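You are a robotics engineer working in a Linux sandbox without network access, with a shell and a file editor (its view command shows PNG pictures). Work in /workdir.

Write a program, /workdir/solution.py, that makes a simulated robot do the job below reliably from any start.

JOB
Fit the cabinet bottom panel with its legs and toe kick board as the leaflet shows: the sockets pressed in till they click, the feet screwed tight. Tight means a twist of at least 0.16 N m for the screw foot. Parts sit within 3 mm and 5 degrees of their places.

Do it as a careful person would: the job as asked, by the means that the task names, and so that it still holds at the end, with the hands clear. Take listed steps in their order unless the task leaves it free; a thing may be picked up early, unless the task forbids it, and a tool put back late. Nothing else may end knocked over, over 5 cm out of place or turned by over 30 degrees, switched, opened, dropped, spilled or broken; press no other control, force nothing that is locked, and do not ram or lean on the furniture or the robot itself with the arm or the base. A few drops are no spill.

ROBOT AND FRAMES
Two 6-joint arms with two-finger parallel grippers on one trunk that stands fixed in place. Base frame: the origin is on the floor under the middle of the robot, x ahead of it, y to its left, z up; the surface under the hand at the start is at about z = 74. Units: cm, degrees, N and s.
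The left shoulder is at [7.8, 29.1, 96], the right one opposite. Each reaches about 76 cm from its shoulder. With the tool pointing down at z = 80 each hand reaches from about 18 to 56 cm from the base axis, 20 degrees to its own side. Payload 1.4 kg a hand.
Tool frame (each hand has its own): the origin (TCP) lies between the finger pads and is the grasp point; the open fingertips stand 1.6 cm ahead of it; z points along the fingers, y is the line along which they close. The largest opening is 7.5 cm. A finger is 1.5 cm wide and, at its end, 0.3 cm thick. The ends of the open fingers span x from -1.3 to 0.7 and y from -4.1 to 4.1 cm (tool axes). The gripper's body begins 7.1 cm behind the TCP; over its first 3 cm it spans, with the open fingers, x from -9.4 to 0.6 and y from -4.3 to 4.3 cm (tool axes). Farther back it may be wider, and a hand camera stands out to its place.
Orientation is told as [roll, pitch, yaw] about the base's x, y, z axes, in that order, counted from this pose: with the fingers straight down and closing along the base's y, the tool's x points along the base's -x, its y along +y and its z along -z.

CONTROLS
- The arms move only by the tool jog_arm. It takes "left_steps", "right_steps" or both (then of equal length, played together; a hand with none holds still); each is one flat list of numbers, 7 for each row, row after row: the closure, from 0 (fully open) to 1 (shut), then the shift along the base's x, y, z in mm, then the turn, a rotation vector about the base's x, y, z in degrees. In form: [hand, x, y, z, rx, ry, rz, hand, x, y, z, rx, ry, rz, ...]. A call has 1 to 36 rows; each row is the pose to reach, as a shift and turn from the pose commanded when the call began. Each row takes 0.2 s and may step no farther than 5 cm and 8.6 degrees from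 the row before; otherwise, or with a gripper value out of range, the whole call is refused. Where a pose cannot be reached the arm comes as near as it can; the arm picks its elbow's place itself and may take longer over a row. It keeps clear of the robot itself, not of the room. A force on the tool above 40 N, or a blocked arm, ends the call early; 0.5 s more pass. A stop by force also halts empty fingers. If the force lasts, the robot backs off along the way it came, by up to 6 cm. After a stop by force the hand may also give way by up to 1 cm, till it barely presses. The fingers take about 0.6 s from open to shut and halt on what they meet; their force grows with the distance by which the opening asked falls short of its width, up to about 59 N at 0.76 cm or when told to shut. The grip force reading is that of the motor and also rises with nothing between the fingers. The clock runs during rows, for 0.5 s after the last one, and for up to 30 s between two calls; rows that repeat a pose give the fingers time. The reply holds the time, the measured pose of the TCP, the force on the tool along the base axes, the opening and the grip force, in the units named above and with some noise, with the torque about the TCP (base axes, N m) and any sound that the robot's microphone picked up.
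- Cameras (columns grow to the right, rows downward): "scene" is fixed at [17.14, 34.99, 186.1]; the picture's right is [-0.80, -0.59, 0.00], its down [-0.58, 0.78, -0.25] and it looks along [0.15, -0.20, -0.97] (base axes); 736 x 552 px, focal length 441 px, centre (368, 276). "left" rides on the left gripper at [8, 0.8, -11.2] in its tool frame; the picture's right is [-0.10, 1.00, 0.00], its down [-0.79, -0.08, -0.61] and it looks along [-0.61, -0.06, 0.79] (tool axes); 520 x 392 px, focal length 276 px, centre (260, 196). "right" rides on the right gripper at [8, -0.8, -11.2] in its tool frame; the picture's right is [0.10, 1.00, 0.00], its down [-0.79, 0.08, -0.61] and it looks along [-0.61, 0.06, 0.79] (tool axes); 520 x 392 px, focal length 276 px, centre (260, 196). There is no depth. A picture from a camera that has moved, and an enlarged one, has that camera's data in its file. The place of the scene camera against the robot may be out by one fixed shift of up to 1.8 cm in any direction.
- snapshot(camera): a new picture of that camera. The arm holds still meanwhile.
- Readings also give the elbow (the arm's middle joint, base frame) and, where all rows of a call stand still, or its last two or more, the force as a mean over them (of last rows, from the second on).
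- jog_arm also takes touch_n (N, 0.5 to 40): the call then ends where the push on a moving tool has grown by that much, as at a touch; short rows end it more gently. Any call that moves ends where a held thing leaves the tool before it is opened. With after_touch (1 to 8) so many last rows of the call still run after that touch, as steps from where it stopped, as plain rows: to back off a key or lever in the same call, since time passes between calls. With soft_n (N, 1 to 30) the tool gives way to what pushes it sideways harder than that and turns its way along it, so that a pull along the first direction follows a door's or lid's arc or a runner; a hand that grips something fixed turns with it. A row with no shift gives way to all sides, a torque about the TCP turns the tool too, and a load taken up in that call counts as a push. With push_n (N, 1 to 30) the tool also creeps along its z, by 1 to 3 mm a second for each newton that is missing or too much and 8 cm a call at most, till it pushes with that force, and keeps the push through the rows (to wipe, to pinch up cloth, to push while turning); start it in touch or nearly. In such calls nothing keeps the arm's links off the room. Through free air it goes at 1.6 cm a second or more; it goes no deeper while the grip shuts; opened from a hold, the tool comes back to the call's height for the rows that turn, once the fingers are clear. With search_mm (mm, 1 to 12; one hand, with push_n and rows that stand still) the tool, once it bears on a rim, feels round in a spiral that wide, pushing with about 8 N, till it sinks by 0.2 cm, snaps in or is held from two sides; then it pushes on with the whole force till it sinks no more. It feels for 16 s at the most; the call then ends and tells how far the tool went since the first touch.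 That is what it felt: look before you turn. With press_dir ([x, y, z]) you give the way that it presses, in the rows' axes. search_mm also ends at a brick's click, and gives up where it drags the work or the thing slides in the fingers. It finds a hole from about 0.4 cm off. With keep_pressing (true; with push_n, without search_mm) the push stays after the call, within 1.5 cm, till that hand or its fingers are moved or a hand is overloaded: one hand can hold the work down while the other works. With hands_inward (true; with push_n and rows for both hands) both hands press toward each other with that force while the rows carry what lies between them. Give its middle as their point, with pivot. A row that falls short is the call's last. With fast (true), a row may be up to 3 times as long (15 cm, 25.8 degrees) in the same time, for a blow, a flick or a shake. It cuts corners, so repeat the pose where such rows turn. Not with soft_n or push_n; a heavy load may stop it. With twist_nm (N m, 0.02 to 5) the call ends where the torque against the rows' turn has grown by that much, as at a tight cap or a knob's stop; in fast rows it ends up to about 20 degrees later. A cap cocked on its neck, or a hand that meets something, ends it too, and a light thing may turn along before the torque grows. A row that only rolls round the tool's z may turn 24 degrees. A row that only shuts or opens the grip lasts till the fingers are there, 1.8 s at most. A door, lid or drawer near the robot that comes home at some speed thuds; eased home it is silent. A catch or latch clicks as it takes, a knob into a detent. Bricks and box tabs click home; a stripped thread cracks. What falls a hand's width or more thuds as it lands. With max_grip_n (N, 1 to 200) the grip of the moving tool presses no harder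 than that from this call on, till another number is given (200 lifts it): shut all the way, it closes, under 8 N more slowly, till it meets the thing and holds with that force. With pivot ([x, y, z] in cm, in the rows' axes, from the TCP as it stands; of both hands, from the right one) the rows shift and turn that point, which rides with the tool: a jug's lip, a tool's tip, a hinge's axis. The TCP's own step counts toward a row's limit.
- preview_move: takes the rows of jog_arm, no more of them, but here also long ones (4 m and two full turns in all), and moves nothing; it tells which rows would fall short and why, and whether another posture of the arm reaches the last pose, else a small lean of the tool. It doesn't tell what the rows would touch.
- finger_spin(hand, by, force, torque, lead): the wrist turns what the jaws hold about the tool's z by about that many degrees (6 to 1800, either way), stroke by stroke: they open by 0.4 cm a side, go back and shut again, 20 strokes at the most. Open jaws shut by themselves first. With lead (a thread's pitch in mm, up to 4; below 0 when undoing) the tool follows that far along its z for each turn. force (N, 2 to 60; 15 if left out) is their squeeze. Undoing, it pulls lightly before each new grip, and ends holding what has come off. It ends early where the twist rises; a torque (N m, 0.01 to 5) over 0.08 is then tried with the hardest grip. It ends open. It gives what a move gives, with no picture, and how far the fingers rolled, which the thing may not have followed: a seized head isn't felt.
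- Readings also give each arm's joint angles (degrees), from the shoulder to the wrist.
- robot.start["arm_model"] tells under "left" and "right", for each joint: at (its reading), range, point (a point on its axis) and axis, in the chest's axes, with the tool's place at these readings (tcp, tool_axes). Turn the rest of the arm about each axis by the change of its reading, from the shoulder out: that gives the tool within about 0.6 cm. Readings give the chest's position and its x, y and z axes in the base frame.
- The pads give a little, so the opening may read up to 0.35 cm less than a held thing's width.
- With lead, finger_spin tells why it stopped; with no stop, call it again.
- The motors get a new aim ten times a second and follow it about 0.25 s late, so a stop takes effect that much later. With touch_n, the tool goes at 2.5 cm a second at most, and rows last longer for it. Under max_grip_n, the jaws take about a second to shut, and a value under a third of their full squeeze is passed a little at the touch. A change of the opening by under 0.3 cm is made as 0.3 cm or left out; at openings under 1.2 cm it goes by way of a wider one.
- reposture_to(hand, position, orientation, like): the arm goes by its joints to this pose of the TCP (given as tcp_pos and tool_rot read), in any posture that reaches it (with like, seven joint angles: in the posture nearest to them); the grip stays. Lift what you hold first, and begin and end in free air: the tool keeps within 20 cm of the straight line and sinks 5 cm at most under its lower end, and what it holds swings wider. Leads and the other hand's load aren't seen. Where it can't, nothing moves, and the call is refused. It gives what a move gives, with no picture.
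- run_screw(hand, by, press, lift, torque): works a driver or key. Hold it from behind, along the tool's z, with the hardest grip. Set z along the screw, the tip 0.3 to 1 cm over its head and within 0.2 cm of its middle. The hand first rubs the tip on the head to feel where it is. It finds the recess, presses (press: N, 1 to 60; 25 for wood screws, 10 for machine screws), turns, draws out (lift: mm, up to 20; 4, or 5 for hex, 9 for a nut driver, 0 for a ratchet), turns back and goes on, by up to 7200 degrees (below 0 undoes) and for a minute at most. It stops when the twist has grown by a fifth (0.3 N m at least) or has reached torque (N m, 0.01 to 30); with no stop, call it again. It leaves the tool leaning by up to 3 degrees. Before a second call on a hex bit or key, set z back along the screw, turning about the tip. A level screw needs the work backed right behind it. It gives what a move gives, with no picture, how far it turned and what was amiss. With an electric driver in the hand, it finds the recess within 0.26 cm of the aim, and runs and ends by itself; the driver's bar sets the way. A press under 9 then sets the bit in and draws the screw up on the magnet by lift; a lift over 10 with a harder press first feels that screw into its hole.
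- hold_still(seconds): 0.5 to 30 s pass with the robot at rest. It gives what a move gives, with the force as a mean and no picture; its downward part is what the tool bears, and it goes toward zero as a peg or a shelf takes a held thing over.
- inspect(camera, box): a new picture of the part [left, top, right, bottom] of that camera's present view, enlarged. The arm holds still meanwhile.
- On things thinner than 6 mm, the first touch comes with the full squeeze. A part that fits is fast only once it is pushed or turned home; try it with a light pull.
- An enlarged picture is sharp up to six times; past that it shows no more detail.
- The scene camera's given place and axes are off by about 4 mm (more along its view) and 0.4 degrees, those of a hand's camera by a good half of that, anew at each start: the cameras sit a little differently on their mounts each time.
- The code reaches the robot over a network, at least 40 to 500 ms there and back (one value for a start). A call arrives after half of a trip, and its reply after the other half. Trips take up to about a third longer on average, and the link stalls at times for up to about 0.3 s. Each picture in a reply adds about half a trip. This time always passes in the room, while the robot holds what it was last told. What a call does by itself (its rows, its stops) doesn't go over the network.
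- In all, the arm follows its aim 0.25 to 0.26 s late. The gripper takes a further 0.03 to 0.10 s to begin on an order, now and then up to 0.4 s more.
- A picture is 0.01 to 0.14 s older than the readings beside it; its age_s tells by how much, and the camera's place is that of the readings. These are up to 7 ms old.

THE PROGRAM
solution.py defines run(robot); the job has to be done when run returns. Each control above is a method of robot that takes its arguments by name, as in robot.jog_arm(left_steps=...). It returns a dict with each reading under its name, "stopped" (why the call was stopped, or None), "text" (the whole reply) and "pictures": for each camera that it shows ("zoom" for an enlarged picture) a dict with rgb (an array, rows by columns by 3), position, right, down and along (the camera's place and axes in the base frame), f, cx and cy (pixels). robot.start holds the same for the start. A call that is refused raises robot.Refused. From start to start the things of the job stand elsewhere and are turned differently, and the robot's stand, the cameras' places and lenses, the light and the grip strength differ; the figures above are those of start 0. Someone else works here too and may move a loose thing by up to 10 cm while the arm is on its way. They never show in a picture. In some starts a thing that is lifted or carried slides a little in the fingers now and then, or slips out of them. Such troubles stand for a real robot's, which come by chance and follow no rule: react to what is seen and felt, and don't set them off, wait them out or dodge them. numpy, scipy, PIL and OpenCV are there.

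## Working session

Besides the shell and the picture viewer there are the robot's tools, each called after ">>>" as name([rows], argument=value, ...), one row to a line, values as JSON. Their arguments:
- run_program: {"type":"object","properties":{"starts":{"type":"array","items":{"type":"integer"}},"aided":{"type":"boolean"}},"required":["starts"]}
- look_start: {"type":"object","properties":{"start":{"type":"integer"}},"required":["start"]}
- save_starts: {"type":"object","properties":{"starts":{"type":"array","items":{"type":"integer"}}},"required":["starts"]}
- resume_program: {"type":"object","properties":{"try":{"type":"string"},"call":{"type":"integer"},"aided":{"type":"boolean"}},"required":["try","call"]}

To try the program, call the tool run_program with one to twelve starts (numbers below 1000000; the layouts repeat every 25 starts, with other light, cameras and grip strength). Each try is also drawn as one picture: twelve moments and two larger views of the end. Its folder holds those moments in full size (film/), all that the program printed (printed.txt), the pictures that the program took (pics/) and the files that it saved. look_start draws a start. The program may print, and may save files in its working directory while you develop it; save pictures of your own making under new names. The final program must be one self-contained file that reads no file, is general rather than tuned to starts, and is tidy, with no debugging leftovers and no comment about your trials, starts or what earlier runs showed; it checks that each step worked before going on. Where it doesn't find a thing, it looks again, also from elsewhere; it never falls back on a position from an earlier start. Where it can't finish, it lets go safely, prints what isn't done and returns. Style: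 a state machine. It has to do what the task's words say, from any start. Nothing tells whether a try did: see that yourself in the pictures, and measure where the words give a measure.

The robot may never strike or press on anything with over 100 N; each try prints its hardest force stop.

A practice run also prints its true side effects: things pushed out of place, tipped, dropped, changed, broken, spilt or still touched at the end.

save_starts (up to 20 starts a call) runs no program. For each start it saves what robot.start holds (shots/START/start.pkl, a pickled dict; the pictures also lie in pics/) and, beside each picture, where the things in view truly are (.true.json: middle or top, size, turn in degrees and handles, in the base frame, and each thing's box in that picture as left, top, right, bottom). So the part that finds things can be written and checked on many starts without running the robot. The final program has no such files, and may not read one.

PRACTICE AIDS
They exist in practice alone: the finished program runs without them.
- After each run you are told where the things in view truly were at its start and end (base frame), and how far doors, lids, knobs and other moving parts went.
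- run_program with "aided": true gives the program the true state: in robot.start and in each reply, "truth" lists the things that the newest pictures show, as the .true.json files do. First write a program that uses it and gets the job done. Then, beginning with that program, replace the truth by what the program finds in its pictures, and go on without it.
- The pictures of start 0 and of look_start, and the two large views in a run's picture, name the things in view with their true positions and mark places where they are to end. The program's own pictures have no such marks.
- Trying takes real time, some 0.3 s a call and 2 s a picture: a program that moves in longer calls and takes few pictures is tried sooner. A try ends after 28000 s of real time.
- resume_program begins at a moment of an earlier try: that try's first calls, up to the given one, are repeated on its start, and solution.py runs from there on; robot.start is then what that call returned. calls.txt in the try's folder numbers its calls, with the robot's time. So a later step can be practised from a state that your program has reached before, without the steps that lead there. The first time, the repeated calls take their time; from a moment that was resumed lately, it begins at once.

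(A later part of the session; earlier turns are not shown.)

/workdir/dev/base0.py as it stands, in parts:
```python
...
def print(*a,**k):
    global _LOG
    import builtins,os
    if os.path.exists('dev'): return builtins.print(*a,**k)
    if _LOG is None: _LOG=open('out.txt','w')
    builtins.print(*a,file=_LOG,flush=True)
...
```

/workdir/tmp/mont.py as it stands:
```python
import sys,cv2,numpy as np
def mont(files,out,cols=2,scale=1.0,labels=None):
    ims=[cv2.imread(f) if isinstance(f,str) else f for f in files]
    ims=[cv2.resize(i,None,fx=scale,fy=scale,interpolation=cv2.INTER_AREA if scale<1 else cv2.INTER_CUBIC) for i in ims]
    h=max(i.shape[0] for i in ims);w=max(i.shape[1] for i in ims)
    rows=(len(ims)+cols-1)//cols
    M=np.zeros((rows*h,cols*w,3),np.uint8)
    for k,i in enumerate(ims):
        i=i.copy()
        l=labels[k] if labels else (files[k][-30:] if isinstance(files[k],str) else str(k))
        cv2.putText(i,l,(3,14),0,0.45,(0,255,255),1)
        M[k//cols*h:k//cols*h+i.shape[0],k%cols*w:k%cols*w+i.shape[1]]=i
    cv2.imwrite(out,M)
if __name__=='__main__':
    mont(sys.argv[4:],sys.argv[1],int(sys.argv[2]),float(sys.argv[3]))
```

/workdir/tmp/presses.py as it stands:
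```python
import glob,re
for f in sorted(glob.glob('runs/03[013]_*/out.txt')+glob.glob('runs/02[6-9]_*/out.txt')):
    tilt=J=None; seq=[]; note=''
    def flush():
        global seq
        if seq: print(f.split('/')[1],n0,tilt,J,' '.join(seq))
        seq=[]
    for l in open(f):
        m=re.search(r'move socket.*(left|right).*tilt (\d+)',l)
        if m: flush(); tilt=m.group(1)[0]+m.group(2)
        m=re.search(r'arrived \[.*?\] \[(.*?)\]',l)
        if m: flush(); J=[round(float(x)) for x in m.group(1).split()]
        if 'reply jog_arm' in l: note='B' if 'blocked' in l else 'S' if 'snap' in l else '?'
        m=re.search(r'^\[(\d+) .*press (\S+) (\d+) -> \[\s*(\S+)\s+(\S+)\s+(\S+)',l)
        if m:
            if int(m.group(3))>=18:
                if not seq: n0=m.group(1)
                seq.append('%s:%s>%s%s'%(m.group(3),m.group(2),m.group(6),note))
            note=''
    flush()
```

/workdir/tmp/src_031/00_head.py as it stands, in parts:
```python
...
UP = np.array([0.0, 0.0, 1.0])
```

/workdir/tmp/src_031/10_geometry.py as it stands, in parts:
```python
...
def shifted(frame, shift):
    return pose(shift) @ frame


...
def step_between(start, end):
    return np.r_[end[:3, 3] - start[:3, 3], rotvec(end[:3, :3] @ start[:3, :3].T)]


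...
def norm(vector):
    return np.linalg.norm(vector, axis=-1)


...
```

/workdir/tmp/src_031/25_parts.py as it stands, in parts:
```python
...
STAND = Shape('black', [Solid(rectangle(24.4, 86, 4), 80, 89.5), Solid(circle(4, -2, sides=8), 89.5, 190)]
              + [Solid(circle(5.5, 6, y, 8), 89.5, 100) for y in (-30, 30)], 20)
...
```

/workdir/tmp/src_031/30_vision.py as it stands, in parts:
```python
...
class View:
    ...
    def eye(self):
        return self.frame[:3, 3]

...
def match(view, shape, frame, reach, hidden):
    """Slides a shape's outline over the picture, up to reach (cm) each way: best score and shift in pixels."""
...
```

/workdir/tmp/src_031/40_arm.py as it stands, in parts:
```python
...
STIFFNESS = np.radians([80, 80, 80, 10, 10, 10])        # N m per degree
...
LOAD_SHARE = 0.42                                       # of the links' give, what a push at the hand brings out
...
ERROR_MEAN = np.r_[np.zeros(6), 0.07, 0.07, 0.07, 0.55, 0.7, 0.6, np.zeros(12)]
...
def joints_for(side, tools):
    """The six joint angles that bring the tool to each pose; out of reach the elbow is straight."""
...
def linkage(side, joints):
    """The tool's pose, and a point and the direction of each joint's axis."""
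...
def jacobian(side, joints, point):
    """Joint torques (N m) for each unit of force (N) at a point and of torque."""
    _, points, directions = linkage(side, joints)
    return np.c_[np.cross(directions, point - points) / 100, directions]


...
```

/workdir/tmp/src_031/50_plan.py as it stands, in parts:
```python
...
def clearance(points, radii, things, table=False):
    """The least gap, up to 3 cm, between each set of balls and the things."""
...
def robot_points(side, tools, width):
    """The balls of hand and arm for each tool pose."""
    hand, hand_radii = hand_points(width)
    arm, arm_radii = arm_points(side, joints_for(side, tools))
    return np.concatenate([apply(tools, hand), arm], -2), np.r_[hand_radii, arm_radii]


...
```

```bash
cd /workdir && grep -v " text " runs/035_start152/out.txt | sed 's/  */ /g; s/\[ /[/g' | tail -16 | cut -c1-420; grep " text " runs/035_start152/out.txt | tail -4 | sed 's/right_[a-z_ ]*: [^|]*| //g' | cut -c1-1200
```

```text
[79 170] off [-0. -0.09 0.13 0.05 0.06 -0.29] 
[79 170] == ENTER ('socket', 1)
[79 170] dips [-0.2 -0.35 -0.4 -0.35 -0.2 -0. 2.05 3.31 3.2 3.31 1.54 -0. ]
[80 177] raw 27 [-12.51 7.18 -24.56 1.81 3.21 -0.08] pos [56.14 -1.31 80.07] [2.2 -33.5 -32.4] F [-1.2 0.5 1.7] T [0.03 0.01 -0.03] J [32.6 61. 0. 57.2 28.3 92.3 0.2]
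[80 177] work -> [0.03 -0.17 0.75 0.13 -0.13 -0.5 ] F 1.2 3.8
[81 178] raw 4 [-37.41 20.6 -52.5 5.15 8.97 -0. ] pos [55.91 -1.3 79.35] [1.6 -32.8 -32.1] F [-4.2 3.2 9.9] T [-0.06 -0.08 -0.08] J [32.6 61.7 0. 57.2 28.3 91.9 0.4]
[81 178] press 0.45 11 -> [-0.11 -0.26 0.28 -0.14 0.39 -0.5 ] F 9.7 3.8
[81 178] ENTRY socket 0 0.28 IN 
[81 178] == PRESS_HOME ('socket', 1)
[82 181] raw 4 [-37.49 20.93 -36.99 4.54 7.81 0.06] pos [56.13 -1.45 79.68] [1.9 -33.9 -32.3] F [-3.5 3.4 1.3] T [-0.09 -0.05 0.03] J [32.7 61.2 0. 57.9 27.1 92.1 0.3]
[82 181] reply jog_arm {'stopped': 'stopped in row 4 (left hand): the arm was blocked; the commanded pose is now the measured one'}
[82 181] press 0.28 18 -> [-0.01 -0.31 0.29 -0.23 -0.23 -0.55] F -0.0 3.8
[83 183] raw 8 [1.28 -0.82 21.34 -0.02 -0.1 0.55] pos [55.89 -1.33 79.89] [1.7 -32.5 -32.2] F [0.6 0.9 -3.2] T [-0.06 -0.13 -0.17] J [32.6 61.6 0. 56.1 29.8 91.9 0.3]
[83 183] press 2.20 0 -> [-0.36 -0.14 0.45 0.38 1.09 -0.54] F -3.8 3.8
[83 183] == LINE_UP ('socket', 1)
[83 183] cpu 2
[80 177]    text time_s: 176.8 | left_tcp_pos: [56.14, -1.31, 80.07] | left_tool_rot: [2.2, -33.5, -32.4] | left_contact_force: [-1.2, 0.5, 1.7] | left_wrist_torque: [0.03, 0.01, -0.03] | left_grip_width: 3.8 | left_grip_force: 51.9 | left_joint angles: [32.6, 61.0, 0.0, 57.2, 28.3, 92.3, 0.2] | left_elbow: [27.09, 16.5, 108.8] | left joints allow a turn about the tool's z of: [120.0, -120.0] | chest position: [-0.01, 0.0, 96.0] | chest axes: [[1.0, 0.0, 0.0], [0.0, 1.0, 0.0], [0.0, 0.0, 1.0]]
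[81 178]    text time_s: 178.5 | left_tcp_pos: [55.91, -1.3, 79.35] | left_tool_rot: [1.6, -32.8, -32.1] | left_contact_force: [-4.2, 3.2, 9.9] | left_wrist_torque: [-0.06, -0.08, -0.08] | left_grip_width: 3.8 | left_grip_force: 51.6 | left_joint angles: [32.6, 61.7, 0.0, 57.2, 28.3, 91.9, 0.4] | left_elbow: [27.28, 16.39, 108.51] | left joints allow a turn about the tool's z of: [120.0, -120.0] | chest position: [-0.02, 0.0, 96.0] | chest axes: [[1.0, 0.0, 0.0002], [0.0, 1.0, 0.0], [-0.0002, 0.0, 1.0]]
[82 181]    text time_s: 180.7 | left_tcp_pos: [56.13, -1.45, 79.68] | left_tool_rot: [1.9, -33.9, -32.3] | left_contact_force: [-3.5, 3.4, 1.3] | left_wrist_torque: [-0.09, -0.05, 0.03] | left_grip_width: 3.8 | left_grip_force: 52.2 | left_joint angles: [32.7, 61.2, 0.0, 57.9, 27.1, 92.1, 0.3] | left_elbow: [27.19, 16.4, 108.71] | left joints allow a turn about the tool's z of: [120.0, -120.0] | chest position: [-0.01, 0.0, 96.0] | chest axes: [[1.0, 0.0, 0.0], [0.0, 1.0, 0.0], [0.0, 0.0, 1.0]] | stops so far: 1 | stopped in row 4 (left hand): the arm was blocked; the commanded pose is now the measured one
[83 183]    text time_s: 183.2 | left_tcp_pos: [55.89, -1.33, 79.89] | left_tool_rot: [1.7, -32.5, -32.2] | left_contact_force: [0.6, 0.9, -3.2] | left_wrist_torque: [-0.06, -0.13, -0.17] | left_grip_width: 3.8 | left_grip_force: 52.2 | left_joint angles: [32.6, 61.6, 0.0, 56.1, 29.8, 91.9, 0.3] | left_elbow: [27.19, 16.4, 108.61] | left joints allow a turn about the tool's z of: [120.0, -120.0] | chest position: [-0.0, 0.0, 96.0] | chest axes: [[1.0, 0.0, -0.0001], [0.0, 1.0, 0.0], [0.0001, 0.0, 1.0]] | stops so far: 1
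```

```bash
cd /workdir && python tmp/presses.py > tmp/presses.txt; cat > tmp/lagfit.py <<'E'
exec(open('dev/lib.py').read())
import re
rows=[]
for l in open('tmp/presses.txt'):
    m=re.match(r'(\S+) (\d+) ([lr])(\d+) \[(.*?)\] (.*)',l)
    side=1 if m.group(3)=='l' else -1; J=np.array([float(x) for x in m.group(5).split(',')])
    T=shifted(linkage(side,J)[0],-4.3*UP); J=joints_for(side,T)
    seen=set()
    for s in m.group(6).split():
        F=int(s.split(':')[0]); res=s[-1] if s[-1] in 'BS' else '-'
        if (F,res) in seen: continue
        seen.add((F,res))
        tq=jacobian(side,J,T[:3,3]-1.5*UP)[:,:3]@(-F*UP)
        lag=tq*(1/STIFFNESS+LOAD_SHARE*ERROR_MEAN[6:12]); V=linkage(side,J+lag)[0]; d=step_between(T,V)
        rows.append((norm(d[:3]),norm(d[3:]),res,F,m.group(1),m.group(4),J.round(),lag.round(1),d[:3].round(1),V[:3,3].round(),s))
rows.sort(key=lambda r:-r[0])
for r in rows[:60]+[r for r in rows[60:] if r[2]=='B']: print('%.1f %.0f %s %d %s t%s'%r[:6],*r[6:])
E
python tmp/lagfit.py | sed 's/  */ /g; s/\[ /[/g; s/\. / /g; s/\.\]/]/g'
```

```text
19.1 38 - 35 033_start45 t49 [41 28 131 -13 124 38] [0 9.6 6.3 20.5 -12.3 0.2] [-14.9 8.4 -8.5] [25 18 69] 35:0.57>0.65
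18.8 37 - 35 033_start49 t30 [35 17 137 -8 85 -6] [0 8.9 6.9 21.2 1.7 -0.1] [-14 10.4 -6.9] [21 19 73] 35:-0.09>-0.08
17.0 34 - 31 033_start45 t49 [41 28 131 -13 124 38] [0 8.5 5.6 18.1 -10.9 0.2] [-13.1 7.4 -8.1] [27 17 70] 31:0.50>0.57
16.8 33 - 31 033_start49 t30 [35 17 137 -8 85 -6] [0 7.9 6.2 18.8 1.5 -0.1] [-12.4 9.2 -6.7] [23 18 73] 31:-0.11>-0.09
16.2 34 B 27 033_start45 t49 [43 33 138 -36 131 32] [0 7.4 4.5 20.2 -10.5 0.1] [-11.6 7.1 -8.8] [29 17 68] 27:-0.80>-0.98B
16.1 26 B 23 031_start118 t30 [36 61 59 31 84 -6] [0 9.4 5.5 10.7 1.6 -0.2] [-9.1 7.2 -11.1] [42 3 67] 23:0.04>-0.22B
16.0 33 B 27 033_start45 t49 [44 33 138 -36 132 31] [0 7.3 4.4 19.9 -10.9 0.3] [-11.3 7 -8.8] [29 17 68] 27:-0.88>-0.63B
15.3 31 B 27 033_start45 t49 [42 30 133 -20 127 36] [0 7.3 4.7 17 -10.3 0.2] [-11.4 6.5 -7.9] [29 17 69] 27:-0.92>-0.89B
15.2 24 S 23 033_start152 t22 [34 64 51 38 92 0] [0 9.4 5.4 9 -0.7 0.2] [-9 5.8 -10.8] [45 4 68] 23:0.10>-0.54S
14.9 30 - 27 033_start45 t49 [41 28 131 -13 124 38] [0 7.4 4.9 15.8 -9.5 0.1] [-11.3 6.3 -7.5] [28 16 70] 27:0.42>0.5
14.7 29 - 27 033_start49 t30 [35 17 137 -8 85 -6] [0 6.9 5.4 16.4 1.3 -0.1] [-10.7 8 -6.3] [24 16 74] 27:-0.11>-0.11
14.6 23 S 23 031_start110 t23 [34 57 64 33 91 7] [0 9.1 5.3 9.1 0.3 -0.2] [-8.7 6 -10.1] [43 5 69] 23:0.08>-0.56S
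14.3 23 B 18 033_start152 t30 [33 61 59 26 92 0] [0 7.7 4.6 10.5 -0.5 0.1] [-8.4 5.3 -10.2] [47 4 69] 18:0.34>0.27B
13.8 25 - 35 033_start49 t15 [37 32 108 22 82 -32] [0 10 6.4 8.2 0 0.5] [-9.4 7 -7.4] [29 13 72] 35:-0.94>-1.06
13.8 29 - 23 033_start45 t49 [43 33 138 -36 131 32] [0 6.3 3.8 17.2 -9 0.1] [-9.7 5.9 -8 ] [31 16 69] 23:-0.84>-0.8
13.7 22 B 18 031_start105 t30 [31 62 57 29 91 2] [0 7.6 4.5 9.7 -0.1 -0 ] [-8.2 4.9 -9.8] [48 5 69] 18:0.42>-0.02B
13.6 28 - 23 033_start45 t49 [44 33 138 -36 132 31] [0 6.2 3.8 17 -9.3 0.3] [-9.4 5.8 -8 ] [31 16 69] 23:-0.81>-0.88
13.6 22 B 18 031_start103 t30 [38 60 60 28 86 -12] [0 7.5 4.5 9.8 0.2 0.2] [-7.5 5.9 -9.7] [44 -0 70] 18:0.44>0.26B
13.3 25 B 23 033_start49 t30 [36 23 128 -6 87 -3] [0 6.4 4.7 14 0.7 -0.1] [-9.3 7 -6.5] [28 13 73] 23:-0.33>0.35B
13.1 26 - 23 033_start45 t49 [42 30 133 -20 127 36] [0 6.3 4 14.4 -8.8 0.2] [-9.5 5.4 -7.1] [30 16 70] 23:-0.87>-0.92
12.8 25 - 23 033_start45 t49 [41 28 131 -13 124 38] [0 6.3 4.2 13.5 -8.1 0.1] [-9.5 5.3 -6.8] [30 15 71] 23:0.54>0.42
12.7 20 B 18 031_start118 t30 [36 61 59 31 84 -6] [0 7.4 4.3 8.4 1.2 -0.2] [-7 5.5 -9.1] [44 1 69] 18:0.22>0.2B
12.7 20 - 18 031_start118 t30 [36 61 59 31 84 -6] [0 7.4 4.3 8.4 1.2 -0.2] [-7 5.5 -9.1] [44 1 69] 18:0.30>0.04
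12.7 24 - 23 033_start49 t30 [35 17 137 -8 85 -6] [0 5.9 4.6 14 1.1 -0.1] [-9 6.7 -5.8] [26 15 74] 23:0.06>-0.11
12.6 24 B 18 033_start162 t52 [26 27 144 -39 77 -15] [0 4.9 3.3 16 1.9 0.2] [-9.3 5.1 -6.8] [30 16 70] 18:0.52>0.53B
12.5 22 S 23 033_start152 t22 [40 40 94 20 82 -22] [0 7.7 4.8 8.9 0.9 0.3] [-7.4 6.5 -7.6] [34 6 72] 23:0.27>-0.34S
12.5 20 S 23 033_start48 t22 [41 53 70 40 110 53] [0 8.5 4.9 6.2 -3.2 -0.2] [-7.2 5.1 -8.8] [39 3 71] 23:0.06>-0.5S
12.3 22 - 31 033_start49 t15 [37 32 108 22 82 -32] [0 8.9 5.6 7.3 0 0.4] [-8.2 6.2 -6.8] [30 12 73] 31:-0.52>-0.94
12.2 21 - 35 033_start49 t15 [38 34 105 27 82 -33] [0 9.8 5.9 4.7 -0.1 0.2] [-7.8 6.1 -7.1] [29 12 72] 35:-0.88>-1.08
12.1 23 S 23 033_start163 t30 [-9 15 141 -10 93 8] [0 5.5 4.4 13.5 -0.3 -0.2] [-10.8 -1.8 -5.2] [29 34 74] 23:0.12>-0.37S
12.0 19 - 18 033_start152 t22 [34 64 51 38 92 0] [0 7.4 4.2 7.1 -0.6 0.1] [-6.8 4.4 -8.9] [47 3 70] 18:0.34>0.1
11.8 17 S 23 031_start115 t15 [29 65 49 55 77 -53] [0 8.8 4.7 3.4 0.4 0.2] [-6.4 3.7 -9.1] [46 8 70] 23:0.14>-0.39S
11.7 18 S 23 033_start152 t15 [11 57 64 41 90 -6] [0 8.5 4.7 4.5 -0.6 0.2] [-7.9 1.3 -8.5] [49 22 70] 23:0.10>-0.47S
11.7 22 S 23 031_start115 t37 [46 34 112 12 121 51] [0 6.9 4.4 9 -7.2 -0 ] [-8 5.3 -6.7] [31 9 72] 23:0.15>-0.42S
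11.5 18 - 18 031_start110 t23 [34 57 64 33 91 7] [0 7.1 4.1 7.1 0.2 -0.2] [-6.6 4.6 -8.3] [45 4 71] 18:0.33>0.08
11.5 18 S 18 033_start156 t22 [27 64 52 39 89 2] [0 7.3 4.1 6.2 0.4 -0.1] [-6.8 3.6 -8.5] [49 8 70] 18:0.19>-0.42S
11.3 19 S 18 031_start105 t38 [6 50 85 19 69 -38] [0 6.6 3.9 7.9 3.3 0.1] [-8.4 -1.8 -7.4] [48 -23 70] 18:0.64>0.14S
11.3 20 S 23 033_start48 t22 [47 33 108 15 81 -27] [0 7 4.5 8.5 0.8 0.3] [-6.2 7 -6.3] [28 5 73] 23:0.19>-0.37S
11.3 17 S 23 031_start109 t15 [37 56 66 42 91 6] [0 8.4 4.6 3.9 0.2 -0.1] [-6 4.6 -8.3] [40 4 71] 23:0.09>-0.31S
11.2 17 S 23 031_start108 t22 [26 54 71 40 104 39] [0 8.2 4.5 4.1 -1.8 0.1] [-7.2 2.9 -8 ] [44 12 70] 23:0.34>-0.06S
11.2 16 S 23 033_start156 t15 [5 58 59 46 92 10] [0 8.5 4.6 3.4 0.2 -0.1] [-7.2 0.7 -8.6] [50 26 71] 23:0.05>-0.47S
11.2 16 S 23 031_start116 t15 [28 62 54 49 87 -0] [0 8.6 4.6 2.7 1.2 -0.3] [-6 3.6 -8.7] [45 8 70] 23:0.16>-0.24S
11.1 19 S 18 031_start103 t30 [48 41 96 13 97 11] [0 6.3 3.9 8.9 -1.1 0 ] [-6 6.2 -7 ] [33 1 72] 18:0.46>0.02S
11.1 17 S 23 031_start118 t23 [57 56 71 50 134 85] [0 7.9 4.1 1.1 -11.6 0.1] [-6 3.3 -8.7] [33 -2 70] 23:0.23>-0.22S
11.0 21 S 23 031_start118 t30 [23 22 131 -2 93 8] [0 5.9 4.2 10.8 -0.3 -0.1] [-9.1 3.8 -5 ] [30 20 73] 23:0.24>-0.29S
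10.9 22 - 18 033_start45 t49 [43 33 138 -36 131 32] [0 4.9 3 13.5 -7 0.1] [-7.4 4.4 -6.7] [33 15 70] 18:-0.33>-0.84
10.9 18 - 31 033_start49 t15 [38 34 105 27 82 -33] [0 8.7 5.3 4.2 -0.1 0.2] [-6.9 5.3 -6.5] [30 11 72] 31:-0.53>-0.88
10.8 19 - 27 033_start49 t15 [37 32 108 22 82 -32] [0 7.7 4.9 6.3 0 0.4] [-7.1 5.3 -6.2] [31 11 73] 27:-0.35>-0.52
10.8 21 S 23 031_start111 t38 [25 21 134 -2 62 -41] [0 5.6 4 10.5 6.5 -0.1] [-7.6 5.6 -5.2] [28 16 74] 23:0.33>-0.18S
10.8 17 S 23 031_start105 t15 [38 51 73 38 93 9] [0 8.1 4.5 3.9 -0.2 0 ] [-5.9 4.5 -7.8] [39 4 72] 23:0.17>-0.28S
10.8 20 S 23 031_start108 t37 [22 29 121 7 61 -46] [0 6.3 4.1 8.7 6.8 -0.2] [-7.5 5.1 -5.7] [32 16 72] 23:0.29>-0.2S
10.8 18 S 23 033_start49 t15 [27 43 89 28 89 -0] [0 7.6 4.5 5.6 0.4 -0.1] [-7.2 3.8 -7.1] [40 12 72] 23:-0.05>-0.69S
10.7 22 - 18 033_start45 t49 [44 33 138 -36 132 31] [0 4.9 2.9 13.3 -7.2 0.2] [-7.2 4.4 -6.6] [33 15 70] 18:-0.40>-0.81
10.5 19 S 23 031_start116 t30 [42 35 106 21 114 54] [0 6.9 4.3 6.8 -4.6 -0.1] [-7.2 4.6 -6.2] [33 9 72] 23:0.22>-0.21S
10.5 15 S 23 031_start107 t15 [36 59 60 47 90 4] [0 8.3 4.4 2.1 0.4 -0.1] [-5.3 4 -8.2] [41 4 71] 23:0.21>-0.31S
10.5 20 - 18 033_start49 t30 [36 23 128 -6 87 -3] [0 5 3.7 10.9 0.6 -0.1] [-7.1 5.4 -5.5] [30 12 74] 18:0.01>-0.33
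10.5 20 B 18 033_start49 t30 [36 23 128 -6 87 -3] [0 5 3.7 10.9 0.6 -0.1] [-7.1 5.4 -5.5] [30 12 74] 18:0.00>0.47B
10.5 16 S 23 033_start46 t15 [32 50 76 39 95 31] [0 7.9 4.4 3.6 1.1 -0.4] [-6 4.2 -7.5] [40 8 71] 23:0.09>-0.46S
10.3 20 - 18 033_start45 t49 [42 30 133 -20 127 36] [0 4.9 3.1 11.3 -6.9 0.2] [-7.3 4.1 -6 ] [33 14 71] 18:-0.27>-0.87
10.2 18 S 23 033_start47 t30 [42 35 107 20 113 49] [0 6.8 4.2 6.4 -4.5 0.1] [-7 4.5 -6 ] [32 9 72] 23:0.09>-0.4S
```

```bash
cd /workdir && cat src/65_world.py
```

```text
# ---------------------------------------------------------------- what lies on the table

CELL = 0.4


class Part:
    """A thing that has been found."""

    def __init__(self, kind, frame, sunk=False):
        self.kind, self.frame, self.sunk = kind, frame, sunk
        self.examined, self.read_from, self.out_of_sight = False, [], False
        self.handy, self.seated, self.confirmed = False, False, False
        self.set_downs, self.failures, self.shunned = 0, 0, []

    @property
    def shape(self):
        return self.kind.sunk if self.sunk else self.kind.shape

    @property
    def middle(self):
        return apply(self.frame, self.kind.shape.middle)

    @property
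    def needs_stop(self):
        """A leg's tenon can only be read while it stands where a camera gets near."""
        return self.kind is LEGS and (lean_of(self.frame) > 20 or self.out_of_sight)

    @property
    def things(self):
        return [(shape, self.frame) for shape in ([BOARD, BRACKETS, PINS] if self.kind is BOARDS else [self.shape])]


def seen_share(view, shape, frame, hidden):
    points = apply(frame, shape.points[::3])
    points = points[view.shows(points, 1) & ((points - view.eye) @ view.frame[:3, 2] > 5)]
    return (sample(hidden, view.project(points)) == 0).sum() / len(shape.points[::3])


def shows_there(found, kind):
    """Whether a fit has found the thing; the board's colour differs little from that of a holder in shade."""
    return found.support > 0.35 and found.score > (0.15 if kind is BOARDS and found.support > 0.55 else 0.4)


class World:
    """The panel, the loose parts round it and those fitted to it."""

    def __init__(self, panel):
        self.panel, self.loose, self.fitted, self.missed, self.lumps = panel, [], {}, [], []
        self.fixtures = [(STAND, np.eye(4)), (UNSEEN, panel)]
        self.grid = np.stack(np.meshgrid(np.arange(-32, 48, CELL), np.arange(-76, 76, CELL), [-1.8], indexing='ij'), -1)[:, :, 0]
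        self.grid = self.grid + panel[:3, 3]
        self.table = np.ones(self.grid.shape[:2], np.uint8)

    def place_panel(self, frame):
        """The fitted parts go where the panel goes."""
        frame = upright(frame, PANEL_Z)
        for part in self.fitted.values():
            part.frame = frame @ inv(self.panel) @ part.frame
        self.panel = frame

    def parts(self, kind):
        return [part for part in self.loose if part.kind is kind]

    def missing(self, kind):
        return kind.count - sum(part.kind is kind for part in [*self.loose, *self.fitted.values()])

    def supports(self):
        return [(SLAB, self.panel)] + [thing for kind in HOLDERS for part in self.parts(kind) for thing in part.things]

    def things(self, but=None):
        return [thing for part in [*self.loose, *self.fitted.values()] if part is not but and part.kind.holds
                for thing in part.things]

    def obstacles(self, but=None):
        return Obstacles(self.supports(), self.fixtures + self.things(but))

    def hiding(self, view, shape, frame, but=None, more=()):
        """The pixels in which other things hide this one or can be taken for it."""
        points = apply(frame, shape.points[::7])
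        reach = norm(points - view.eye) - 0.6
        leaflet = [thing for thing in self.fixtures if thing[0] is LEAFLET]
        things = [(other, at) for other, at in self.things(but) + self.supports() if other is not shape or but is None]
        hidden = view.mask([(other, at) for other, at in [*things, *leaflet, *more]
                            if (other.colour == shape.colour and other is not SLAB)
                            or other.blocks(apply(inv(at), view.eye), apply(inv(at), points), reach).any()])
        if shape.colour in ('black', 'grey'):
            margin = np.ones((2 * int(0.6 * view.pixels_per_cm(frame[:3, 3])) + 1,) * 2, np.uint8)
            hidden |= view.mask(leaflet) > cv2.dilate(view.paint(np.zeros_like(hidden), shape, frame), margin)
        return hidden

    def evidence(self, views, shape, frame, but=None, more=()):
        """How well the views show the shape at this pose, and how much of it they could show."""
        scores, weights = [0], [1e-3]
        for view in views:
            if seen_share(view, shape, frame, view.hidden) > 0.25:
                hidden = self.hiding(view, shape, frame, but, more)
                scores.append(match(view, shape, frame, 0.7, hidden)[0])
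                weights.append(ramp(seen_share(view, shape, frame, hidden), 0.25, 0.9) * ramp(view.pixels_per_cm(frame[:3, 3]), 0, 7))
        return np.average(scores, weights=weights), sum(weights)

    def plan(self, views, colour, height, things=()):
        """For each cell of the table, the colour that the views show at a height over it, and whether any does."""
        grid, total, count = self.grid + height * UP, 0, 0
        for view in views:
            pixels = view.project(grid)
            seen = view.shows(grid, 2) & (sample(view.mask(things), pixels) == 0) & ((grid - view.eye) @ view.frame[:3, 2] > 5)
            total, count = total + seen * sample(view.colour(colour), pixels), count + seen
        return (total / (count + 0.1)).astype(np.float32), (count > 0).astype(np.float32)

    def find_table(self, views):
        """The rectangle that is mostly wood and reaches equally far to both sides of the panel."""
        wood, seen = self.plan(views, 'wood', 0)
        gain = np.where(norm(self.grid - self.panel[:3, 3]) < 18, 0.5, seen * (wood - 0.6))
        right, left = np.split(np.percentile(gain[35:130], 60, 0), 2)
        half = max(np.cumsum(left + right[::-1]).argmax() - 2, 50)
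        columns = slice(len(right) - half, len(right) + half)
        sums = np.cumsum(np.median(gain[:, columns], 1))
        self.table[:] = 0
        self.table[sums[:len(sums) // 2].argmin() + 3:, columns] = 1

    def find_leaflet(self, view):
        """The leaflet leans behind the panel; it takes the place of the room that was kept clear so far."""
        guess = self.panel @ pose([25, 0, -0.9], rot_about('y', 31))
        guess, _ = best_match(view, LEAFLET, turned(LEAFLET, guess, range(-16, 17, 4)), 10, view.hidden)
        found = max((fit(view, LEAFLET, frame, [2, 2, 0.1, 0.2, 0.3, 4], reach=1.5) for back in (0, 1.5, 3)
                     for frame in turned(LEAFLET, shifted(guess, [back, 0, 0]), (-6, 0, 6))), key=lambda result: result.support)
        self.fixtures = [(STAND, np.eye(4)), (LEAFLET, found.frame)]
        return found

    def candidates(self, views, kind):
        """The places where a thing of this kind may lie, with its heading if it is a long one; the likeliest first."""
        large = kind.shape.size.max() > 10
        things = [thing for thing in self.things() + self.supports() if thing[0].colour == kind.shape.colour
                  or (thing[0] is BOARD and not large)] + self.fixtures[1:]
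        colour, seen = self.plan(views, kind.shape.colour, min(kind.shape.size[2], 6) * (1 if large else 0.6), things)
        headings, scores = range(0, 180, 4) if large else [0], []
        for heading in headings:
            outline = rectangle(*kind.shape.size[:2]) if large else circle(2.0)
            corners = (outline @ rot_about('z', heading)[:2, :2].T / CELL)[:, ::-1]
            half = int(abs(corners).max()) + 6
            inside = cv2.fillConvexPoly(np.zeros((2 * half + 1,) * 2, np.float32), np.int32((corners + half) * 16), 1, shift=4)
            around = cv2.dilate(inside, np.ones((11, 11), np.uint8)) - inside
            inner, outer = (cv2.filter2D(colour, -1, kernel) / (0.8 * cv2.filter2D(seen, -1, kernel) + 0.2 * kernel.sum())
                            for kernel in (inside, around))
            scores.append(inner - 0.6 * outer)
        score, heading = np.max(scores, 0) * self.table, np.argmax(scores, 0)
        peaks = np.argwhere((score == cv2.dilate(score, np.ones((9, 9), np.uint8))) & (score > 0.15))
        return [(self.grid[tuple(at)], headings[heading[tuple(at)]]) for at in sorted(peaks, key=lambda at: -score[tuple(at)])]

    def rests(self, kind, place, heading):
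        """The ways in which a thing may rest at a place: each a list of poses, and whether it is sunk in a holder."""
        if kind.shape.size.max() > 10:
            yield [kind.shape.resting(rot_about('z', heading + angle), place) for angle in range(-6, 7, 2)], False
            return
        under = [(shape, abs(apply(inv(frame), place))[:2] - shape.size[:2] / 2) for shape, frame in self.supports()]
        heights = {1.8 for _, gap in under if gap.max() < 1} | ({0} if all(gap.max() > -2 for _, gap in under) else set())
        for axis, lean in kind.leans:
            headings = np.arange(0, 360 if lean % 180 else kind.period or 1, 15)
            levels = [(height, False) for height in heights]
            if lean == 0 and kind.sunk and any(shape is not SLAB and gap.max() < 0 for shape, gap in under):
                levels.insert(0, (1.8 - kind.depth, True))
            for height, sunk in levels:
                yield [kind.shape.resting(axes, place + height * UP) for axes in rot_about('z', headings) @ rot_about(axis, lean)], sunk

    def identify(self, views, kind, place, heading=0, but=None):
        """The thing of this kind near a place, and how sure that is."""
        best = None, 0
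        for frames, sunk in self.rests(kind, place, heading):
            shape = kind.sunk if sunk else kind.shape
            shares = [seen_share(view, shape, frames[0], view.hidden) for view in views]
            masks = {view: self.hiding(view, shape, frames[0], but) for view, share in zip(views, shares) if share > 0.25}
            for view in sorted(masks, key=lambda view: -seen_share(view, shape, frames[0], masks[view]) ** 3 * view.pixels_per_cm(place))[:2]:
                guess, score = best_match(view, shape, frames, 2.5, masks[view])
                if score > 0.3:
                    found = fit(view, shape, guess, ON_TABLE, masks[view])
                    score, weight = self.evidence(views, shape, found.frame, but)
                    sure = (0.7 * score + 0.3 * found.support) * ramp(weight, -1, 0.6) - 0.04 * (lean_of(found.frame) > 10)
                    if sure > best[1] + 0.02:
                        best = Part(kind, found.frame, sunk), sure
            if best[1] > 0.85:
                break
        return best

    def facing(self, views, board):
        """The board's pose with its brackets on the side where they show, and how plain that is."""
        frames, scores = [board.frame @ turn('z', angle) for angle in (0, 180)], [0, 0]
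        for side, solid in itertools.product((0, 1), BRACKETS.solids):
            score, weight = self.evidence(views, Shape('black', [solid]), frames[side], board, [(BOARD, board.frame)])
            scores[side] += (score - 0.3) * weight
        debug('facing', np.array(scores))
        return frames[int(np.argmax(scores))], np.ptp(scores)

    def update(self, views):
        """Forgets the loose things that the views show to be gone, and looks for all that are missing."""
        for part in list(self.loose):
            score, weight = self.evidence(views, part.shape, part.frame, part)
            if score < 0.3 and weight > 0.7:
                debug('gone', part.kind.name, part.middle, score, weight)
                self.loose.remove(part)
        for kinds in ([BOARDS], HOLDERS[:1], HOLDERS[1:], [CLIPS], [FEET], [SOCKETS, LEGS]):
            found = [self.identify(views, kind, *place) for kind in kinds if self.missing(kind)
                     for place in self.candidates(views, kind)[:2 * self.missing(kind) + 2 + 4 * (len(kinds) > 1 and bool(kind.holds))]]
            for part, sure in sorted(found, key=lambda result: -result[1]):
                if part: debug('   cand', part.kind.name, part.middle, '%.2f lean %.0f' % (sure, lean_of(part.frame)), part.sunk)
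                if part and self.missing(part.kind):
                    self.admit(part, sure, views)

    def admit(self, part, sure, views):
        """Takes up a newly seen thing; the more often one was missed at that place, the surer it has to be."""
        misses = sum(other.kind is part.kind and norm(other.middle - part.middle) < 2 for other in self.missed)
        crowded = any(norm(part.middle - other.middle) < 2.8 for other in [*self.loose, *self.fitted.values()] if other.kind.holds)
        borne = self.on_table(part.middle + 1.5 * unit(self.panel[:3, 3] - part.middle)[None])
        if sure > min(0.5 + 0.1 * max(misses - 1, 0), 0.8) and borne and not (crowded and part.kind.holds):
            part.confirmed = misses > 0
            self.loose.append(part)
            if part.kind is BOARDS:
                part.frame = self.facing(views, part)[0]

    def seats(self, kind, station):
        """The poses in which a part sits right at a station."""
        x, y = STATIONS[station]
        place, headings = {'socket': ([x, y, -1], (90, -90)), 'leg': ([x, y, 1], range(0, 360, 90)),
                           'clip': ([x, y, 2.6], [180]), 'foot': ([x, y, 7], range(0, 360, 30)),
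                           'board': ([x - EYE_X - PIN_Y, 0, 0], [-90])}[kind.name]
        return self.panel @ pose(place, rot_about('z', headings))

    def on_table(self, points):
        cells = np.clip((points - self.grid[0, 0])[..., :2] / CELL, 0, np.array(self.table.shape) - 1).astype(int)
        return self.table[cells[..., 0], cells[..., 1]].all(-1)

    def stops(self, part, lasting=False):
        """Poses in which a part can rest for a while, near the middle; lasting: not on or behind the panel."""
        shape, long, lean = part.kind.shape, part.kind is BOARDS, lean_of(part.frame)
        places = apply(self.panel, [[x, y, -1.8] for x in np.arange(-15.5, 8 if lasting else 21, 2.5) for y in np.arange(-45, 46, 2.5)])
        frames = pose(places[:, None], rot_about('z', np.arange(0, 180, 15) if long else [0])).reshape(-1, 4, 4)
        radius = norm((shape.corners - shape.middle)[:, :2 if lean < 20 else 3]).max()
        sole = np.c_[np.linspace(-16, 16, 13), np.zeros((13, 2))] if long else np.c_[circle(radius, sides=8), np.zeros(8)]
        points = apply(frames, sole)
        level = (clearance(points + UP, 0, self.supports() + self.lumps) > 1.2) & self.on_table(points)
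        for support, frame in self.supports():
            if long != (support is SLAB) and (long or not lasting):
                inside = (abs(apply(inv(frame) @ frames, sole / 2)[..., :2]) < (support.size[:2] / 2 - 0.5 if long else 6)).all((1, 2))
                frames[inside, 2, 3] += 1.8
                level |= inside
        frames = frames[level & (clearance(points + UP, 0, self.lumps) > 0)]
        body = np.concatenate([sole + height * UP for height in np.linspace(1, shape.size[2], 3)])
        room = clearance(apply(frames, body), 2, self.obstacles(part).others)
        frames = frames[room > 0]
        costs, chosen = norm(frames[:, :2, 3] - self.panel[:2, 3] * [0.9, 0.6]) / 8 - room[room > 0], []
        while len(chosen) < (36 if long else 8) and np.isfinite(costs).any():
            chosen.append(frames[costs.argmin()])
            costs[norm(frames[:, :3, 3] - chosen[-1][:3, 3]) + 25 * norm(frames[:, :3, 0] - chosen[-1][:3, 0]) < (14 if long else 9)] = np.inf
        leans = [np.eye(3)] + [part.frame[:3, :3]] * bool(20 < lean < 150) + [rot_about('x', 90)] * bool(lean > 110)
        return [shape.resting(frame[:3, :3] @ rot_about('z', angle) @ axes, frame[:3, 3])
                for frame in chosen for axes in leans for angle in range(0, 360, 180 if long else 30)]

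    def slides(self, part):
        """Poses close by, with room all round, to which a part on the table can be dragged."""
        frames = np.array([shifted(part.frame, [*shift, 0]) for reach in (1.5, 2.5, 4) for shift in circle(reach, sides=12)])
        points = apply(frames, part.kind.shape.points[::3])
        free = clearance(points, 0, self.supports() + self.obstacles(part).others) > 0.8
        return [] if part.sunk else list(frames[free & self.on_table(points)])

    def best_move(self, arms, parts, seats, held=None, direct=True):
        """The part that is best fitted next, and its next carry; None where there is no way."""
        for effort in range(3):
            moves = [(part, choose_move(arms, part, seats, self.stops(part) if effort else [], self.obstacles(part),
                                        direct and not part.needs_stop, self.slides(part) if effort > 1 else None, held))
                     for part in parts]
            best = min(((part, move) for part, move in moves if move), key=lambda pair: pair[1].cost, default=None)
            if best and best[1].cost < (REGRIP_COST + 3, 22, np.inf)[effort]:
                break
        return best

    def aside(self, arms, part, obstacles, held=None):
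        """A carry that takes a part to a handier place, or None."""
        stops = [stop for stop in self.stops(part, lasting=True) if norm(stop[:2, 3] - part.frame[:2, 3]) > 8]
        for slides in (None, []) if stops else ():
            move = choose_move(arms, part, stops, [], obstacles, slides=slides, held=held)
            if move:
                return move._replace(final=False)
        return None

    def endangered(self, arms, part):
        """Whether the legs, once they stand on the panel, will keep the hands from a part."""
        if part.kind is SOCKETS or apply(inv(self.panel), part.middle)[0] < 5:
            return False
        free = self.aside(arms, part, Obstacles(self.supports(), self.fixtures + [(ASSEMBLY, self.panel)]))
        return not free or free.cost > 5
```

```bash
cd /workdir && cat > tmp/lagfit2.py <<'E'
exec(open('dev/lib.py').read())
import re
rows=[]
for l in open('tmp/presses.txt'):
    m=re.match(r'(\S+) (\d+) ([lr])(\d+) \[(.*?)\] (.*)',l)
    side=1 if m.group(3)=='l' else -1; J=np.array([float(x) for x in m.group(5).split(',')])
    T=shifted(linkage(side,J)[0],-4.3*UP); J=joints_for(side,T); out=[]
    for F in (18,23,27):
        tq=jacobian(side,J,T[:3,3]-1.5*UP)[:,:3]@(-F*UP)
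        lag=tq*(1/STIFFNESS+LOAD_SHARE*ERROR_MEAN[6:12]); V=linkage(side,J+lag)[0]; d=step_between(T,V)
        out+=[norm(d[:3]),float(clearance(*robot_points(side,V,3.9),[(STAND,np.eye(4))]))]
    rows.append((out[3],out[2],m.group(1),m.group(4),np.array(out).round(1),re.sub(r':[-0-9.]*>[-0-9.]*','',m.group(6))))
rows.sort(key=lambda r:r[0])
for r in rows[:22]: print(*r[2:])
print(np.percentile([r[1] for r in rows],[10,30,50,70,80,90]))
E
python tmp/lagfit2.py | sed 's/  */ /g; s/\[ /[/g'
```

```text
033_start45 49 [10.1 0.5 12.8 -1. 14.9 -1.1] 18 23 27 31 35
033_start49 30 [10. 1. 12.7 -0.4 14.7 -1.4] 18 23 27 31 35
033_start46 15 [6.7 0.7 8.5 -0.2 9.9 -0.8] 18 25
033_start46 15 [6.7 0.9 8.5 0.1 10. -0.6] 18 23S
033_start163 30 [9.5 1.9 12.1 0.3 14.1 -0.9] 18 23S
033_start162 52 [12.6 2.5 15.9 0.4 18.5 -1. ] 18B 18B 18B 18B 18B 18B
033_start45 49 [10.3 0.5 13.1 0.5 15.3 0.4] 18 23 27B
033_start154 14 [6.1 1.6 7.7 0.6 9. -0.2] 18 23S
033_start46 15 [5.5 1.5 7. 0.7 8.1 0.1] 18 23S
031_start115 37 [9.2 2. 11.7 0.8 13.6 -0.2] 18 23S
031_start118 30 [8.7 3. 11. 1.7 12.9 0.7] 18 23S
033_start49 30 [10.5 3. 13.3 1.7 15.5 0.7] 18 23B 18B 18 23B 18B 18 23B
033_start45 49 [10.7 2.6 13.6 2.3 16. 2.1] 18 23 27B
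031_start110 22 [7.8 3. 9.8 2.4 11.5 1.4] 18 23S
033_start154 37 [5.5 3. 6.9 2.6 8.1 2. ] 18S
033_start45 49 [10.9 2.9 13.8 2.6 16.2 2.3] 18 23 27B
033_start47 30 [8.1 3. 10.2 2.7 11.9 1.9] 18 23S
031_start103 15 [8. 3. 10.1 3. 11.8 3. ] 18 23S
031_start103 30 [13.6 3. 17.2 3. 19.9 3. ] 18B 18B
031_start103 23 [6. 3. 7.7 3. 8.9 3. ] 18 23S
031_start103 30 [11.1 3. 14. 3. 16.3 3. ] 18S
031_start105 30 [13.7 3. 17.3 3. 20. 3. ] 18B
[6.95 8.49 9.91 11.2 12.06 13.87]
```

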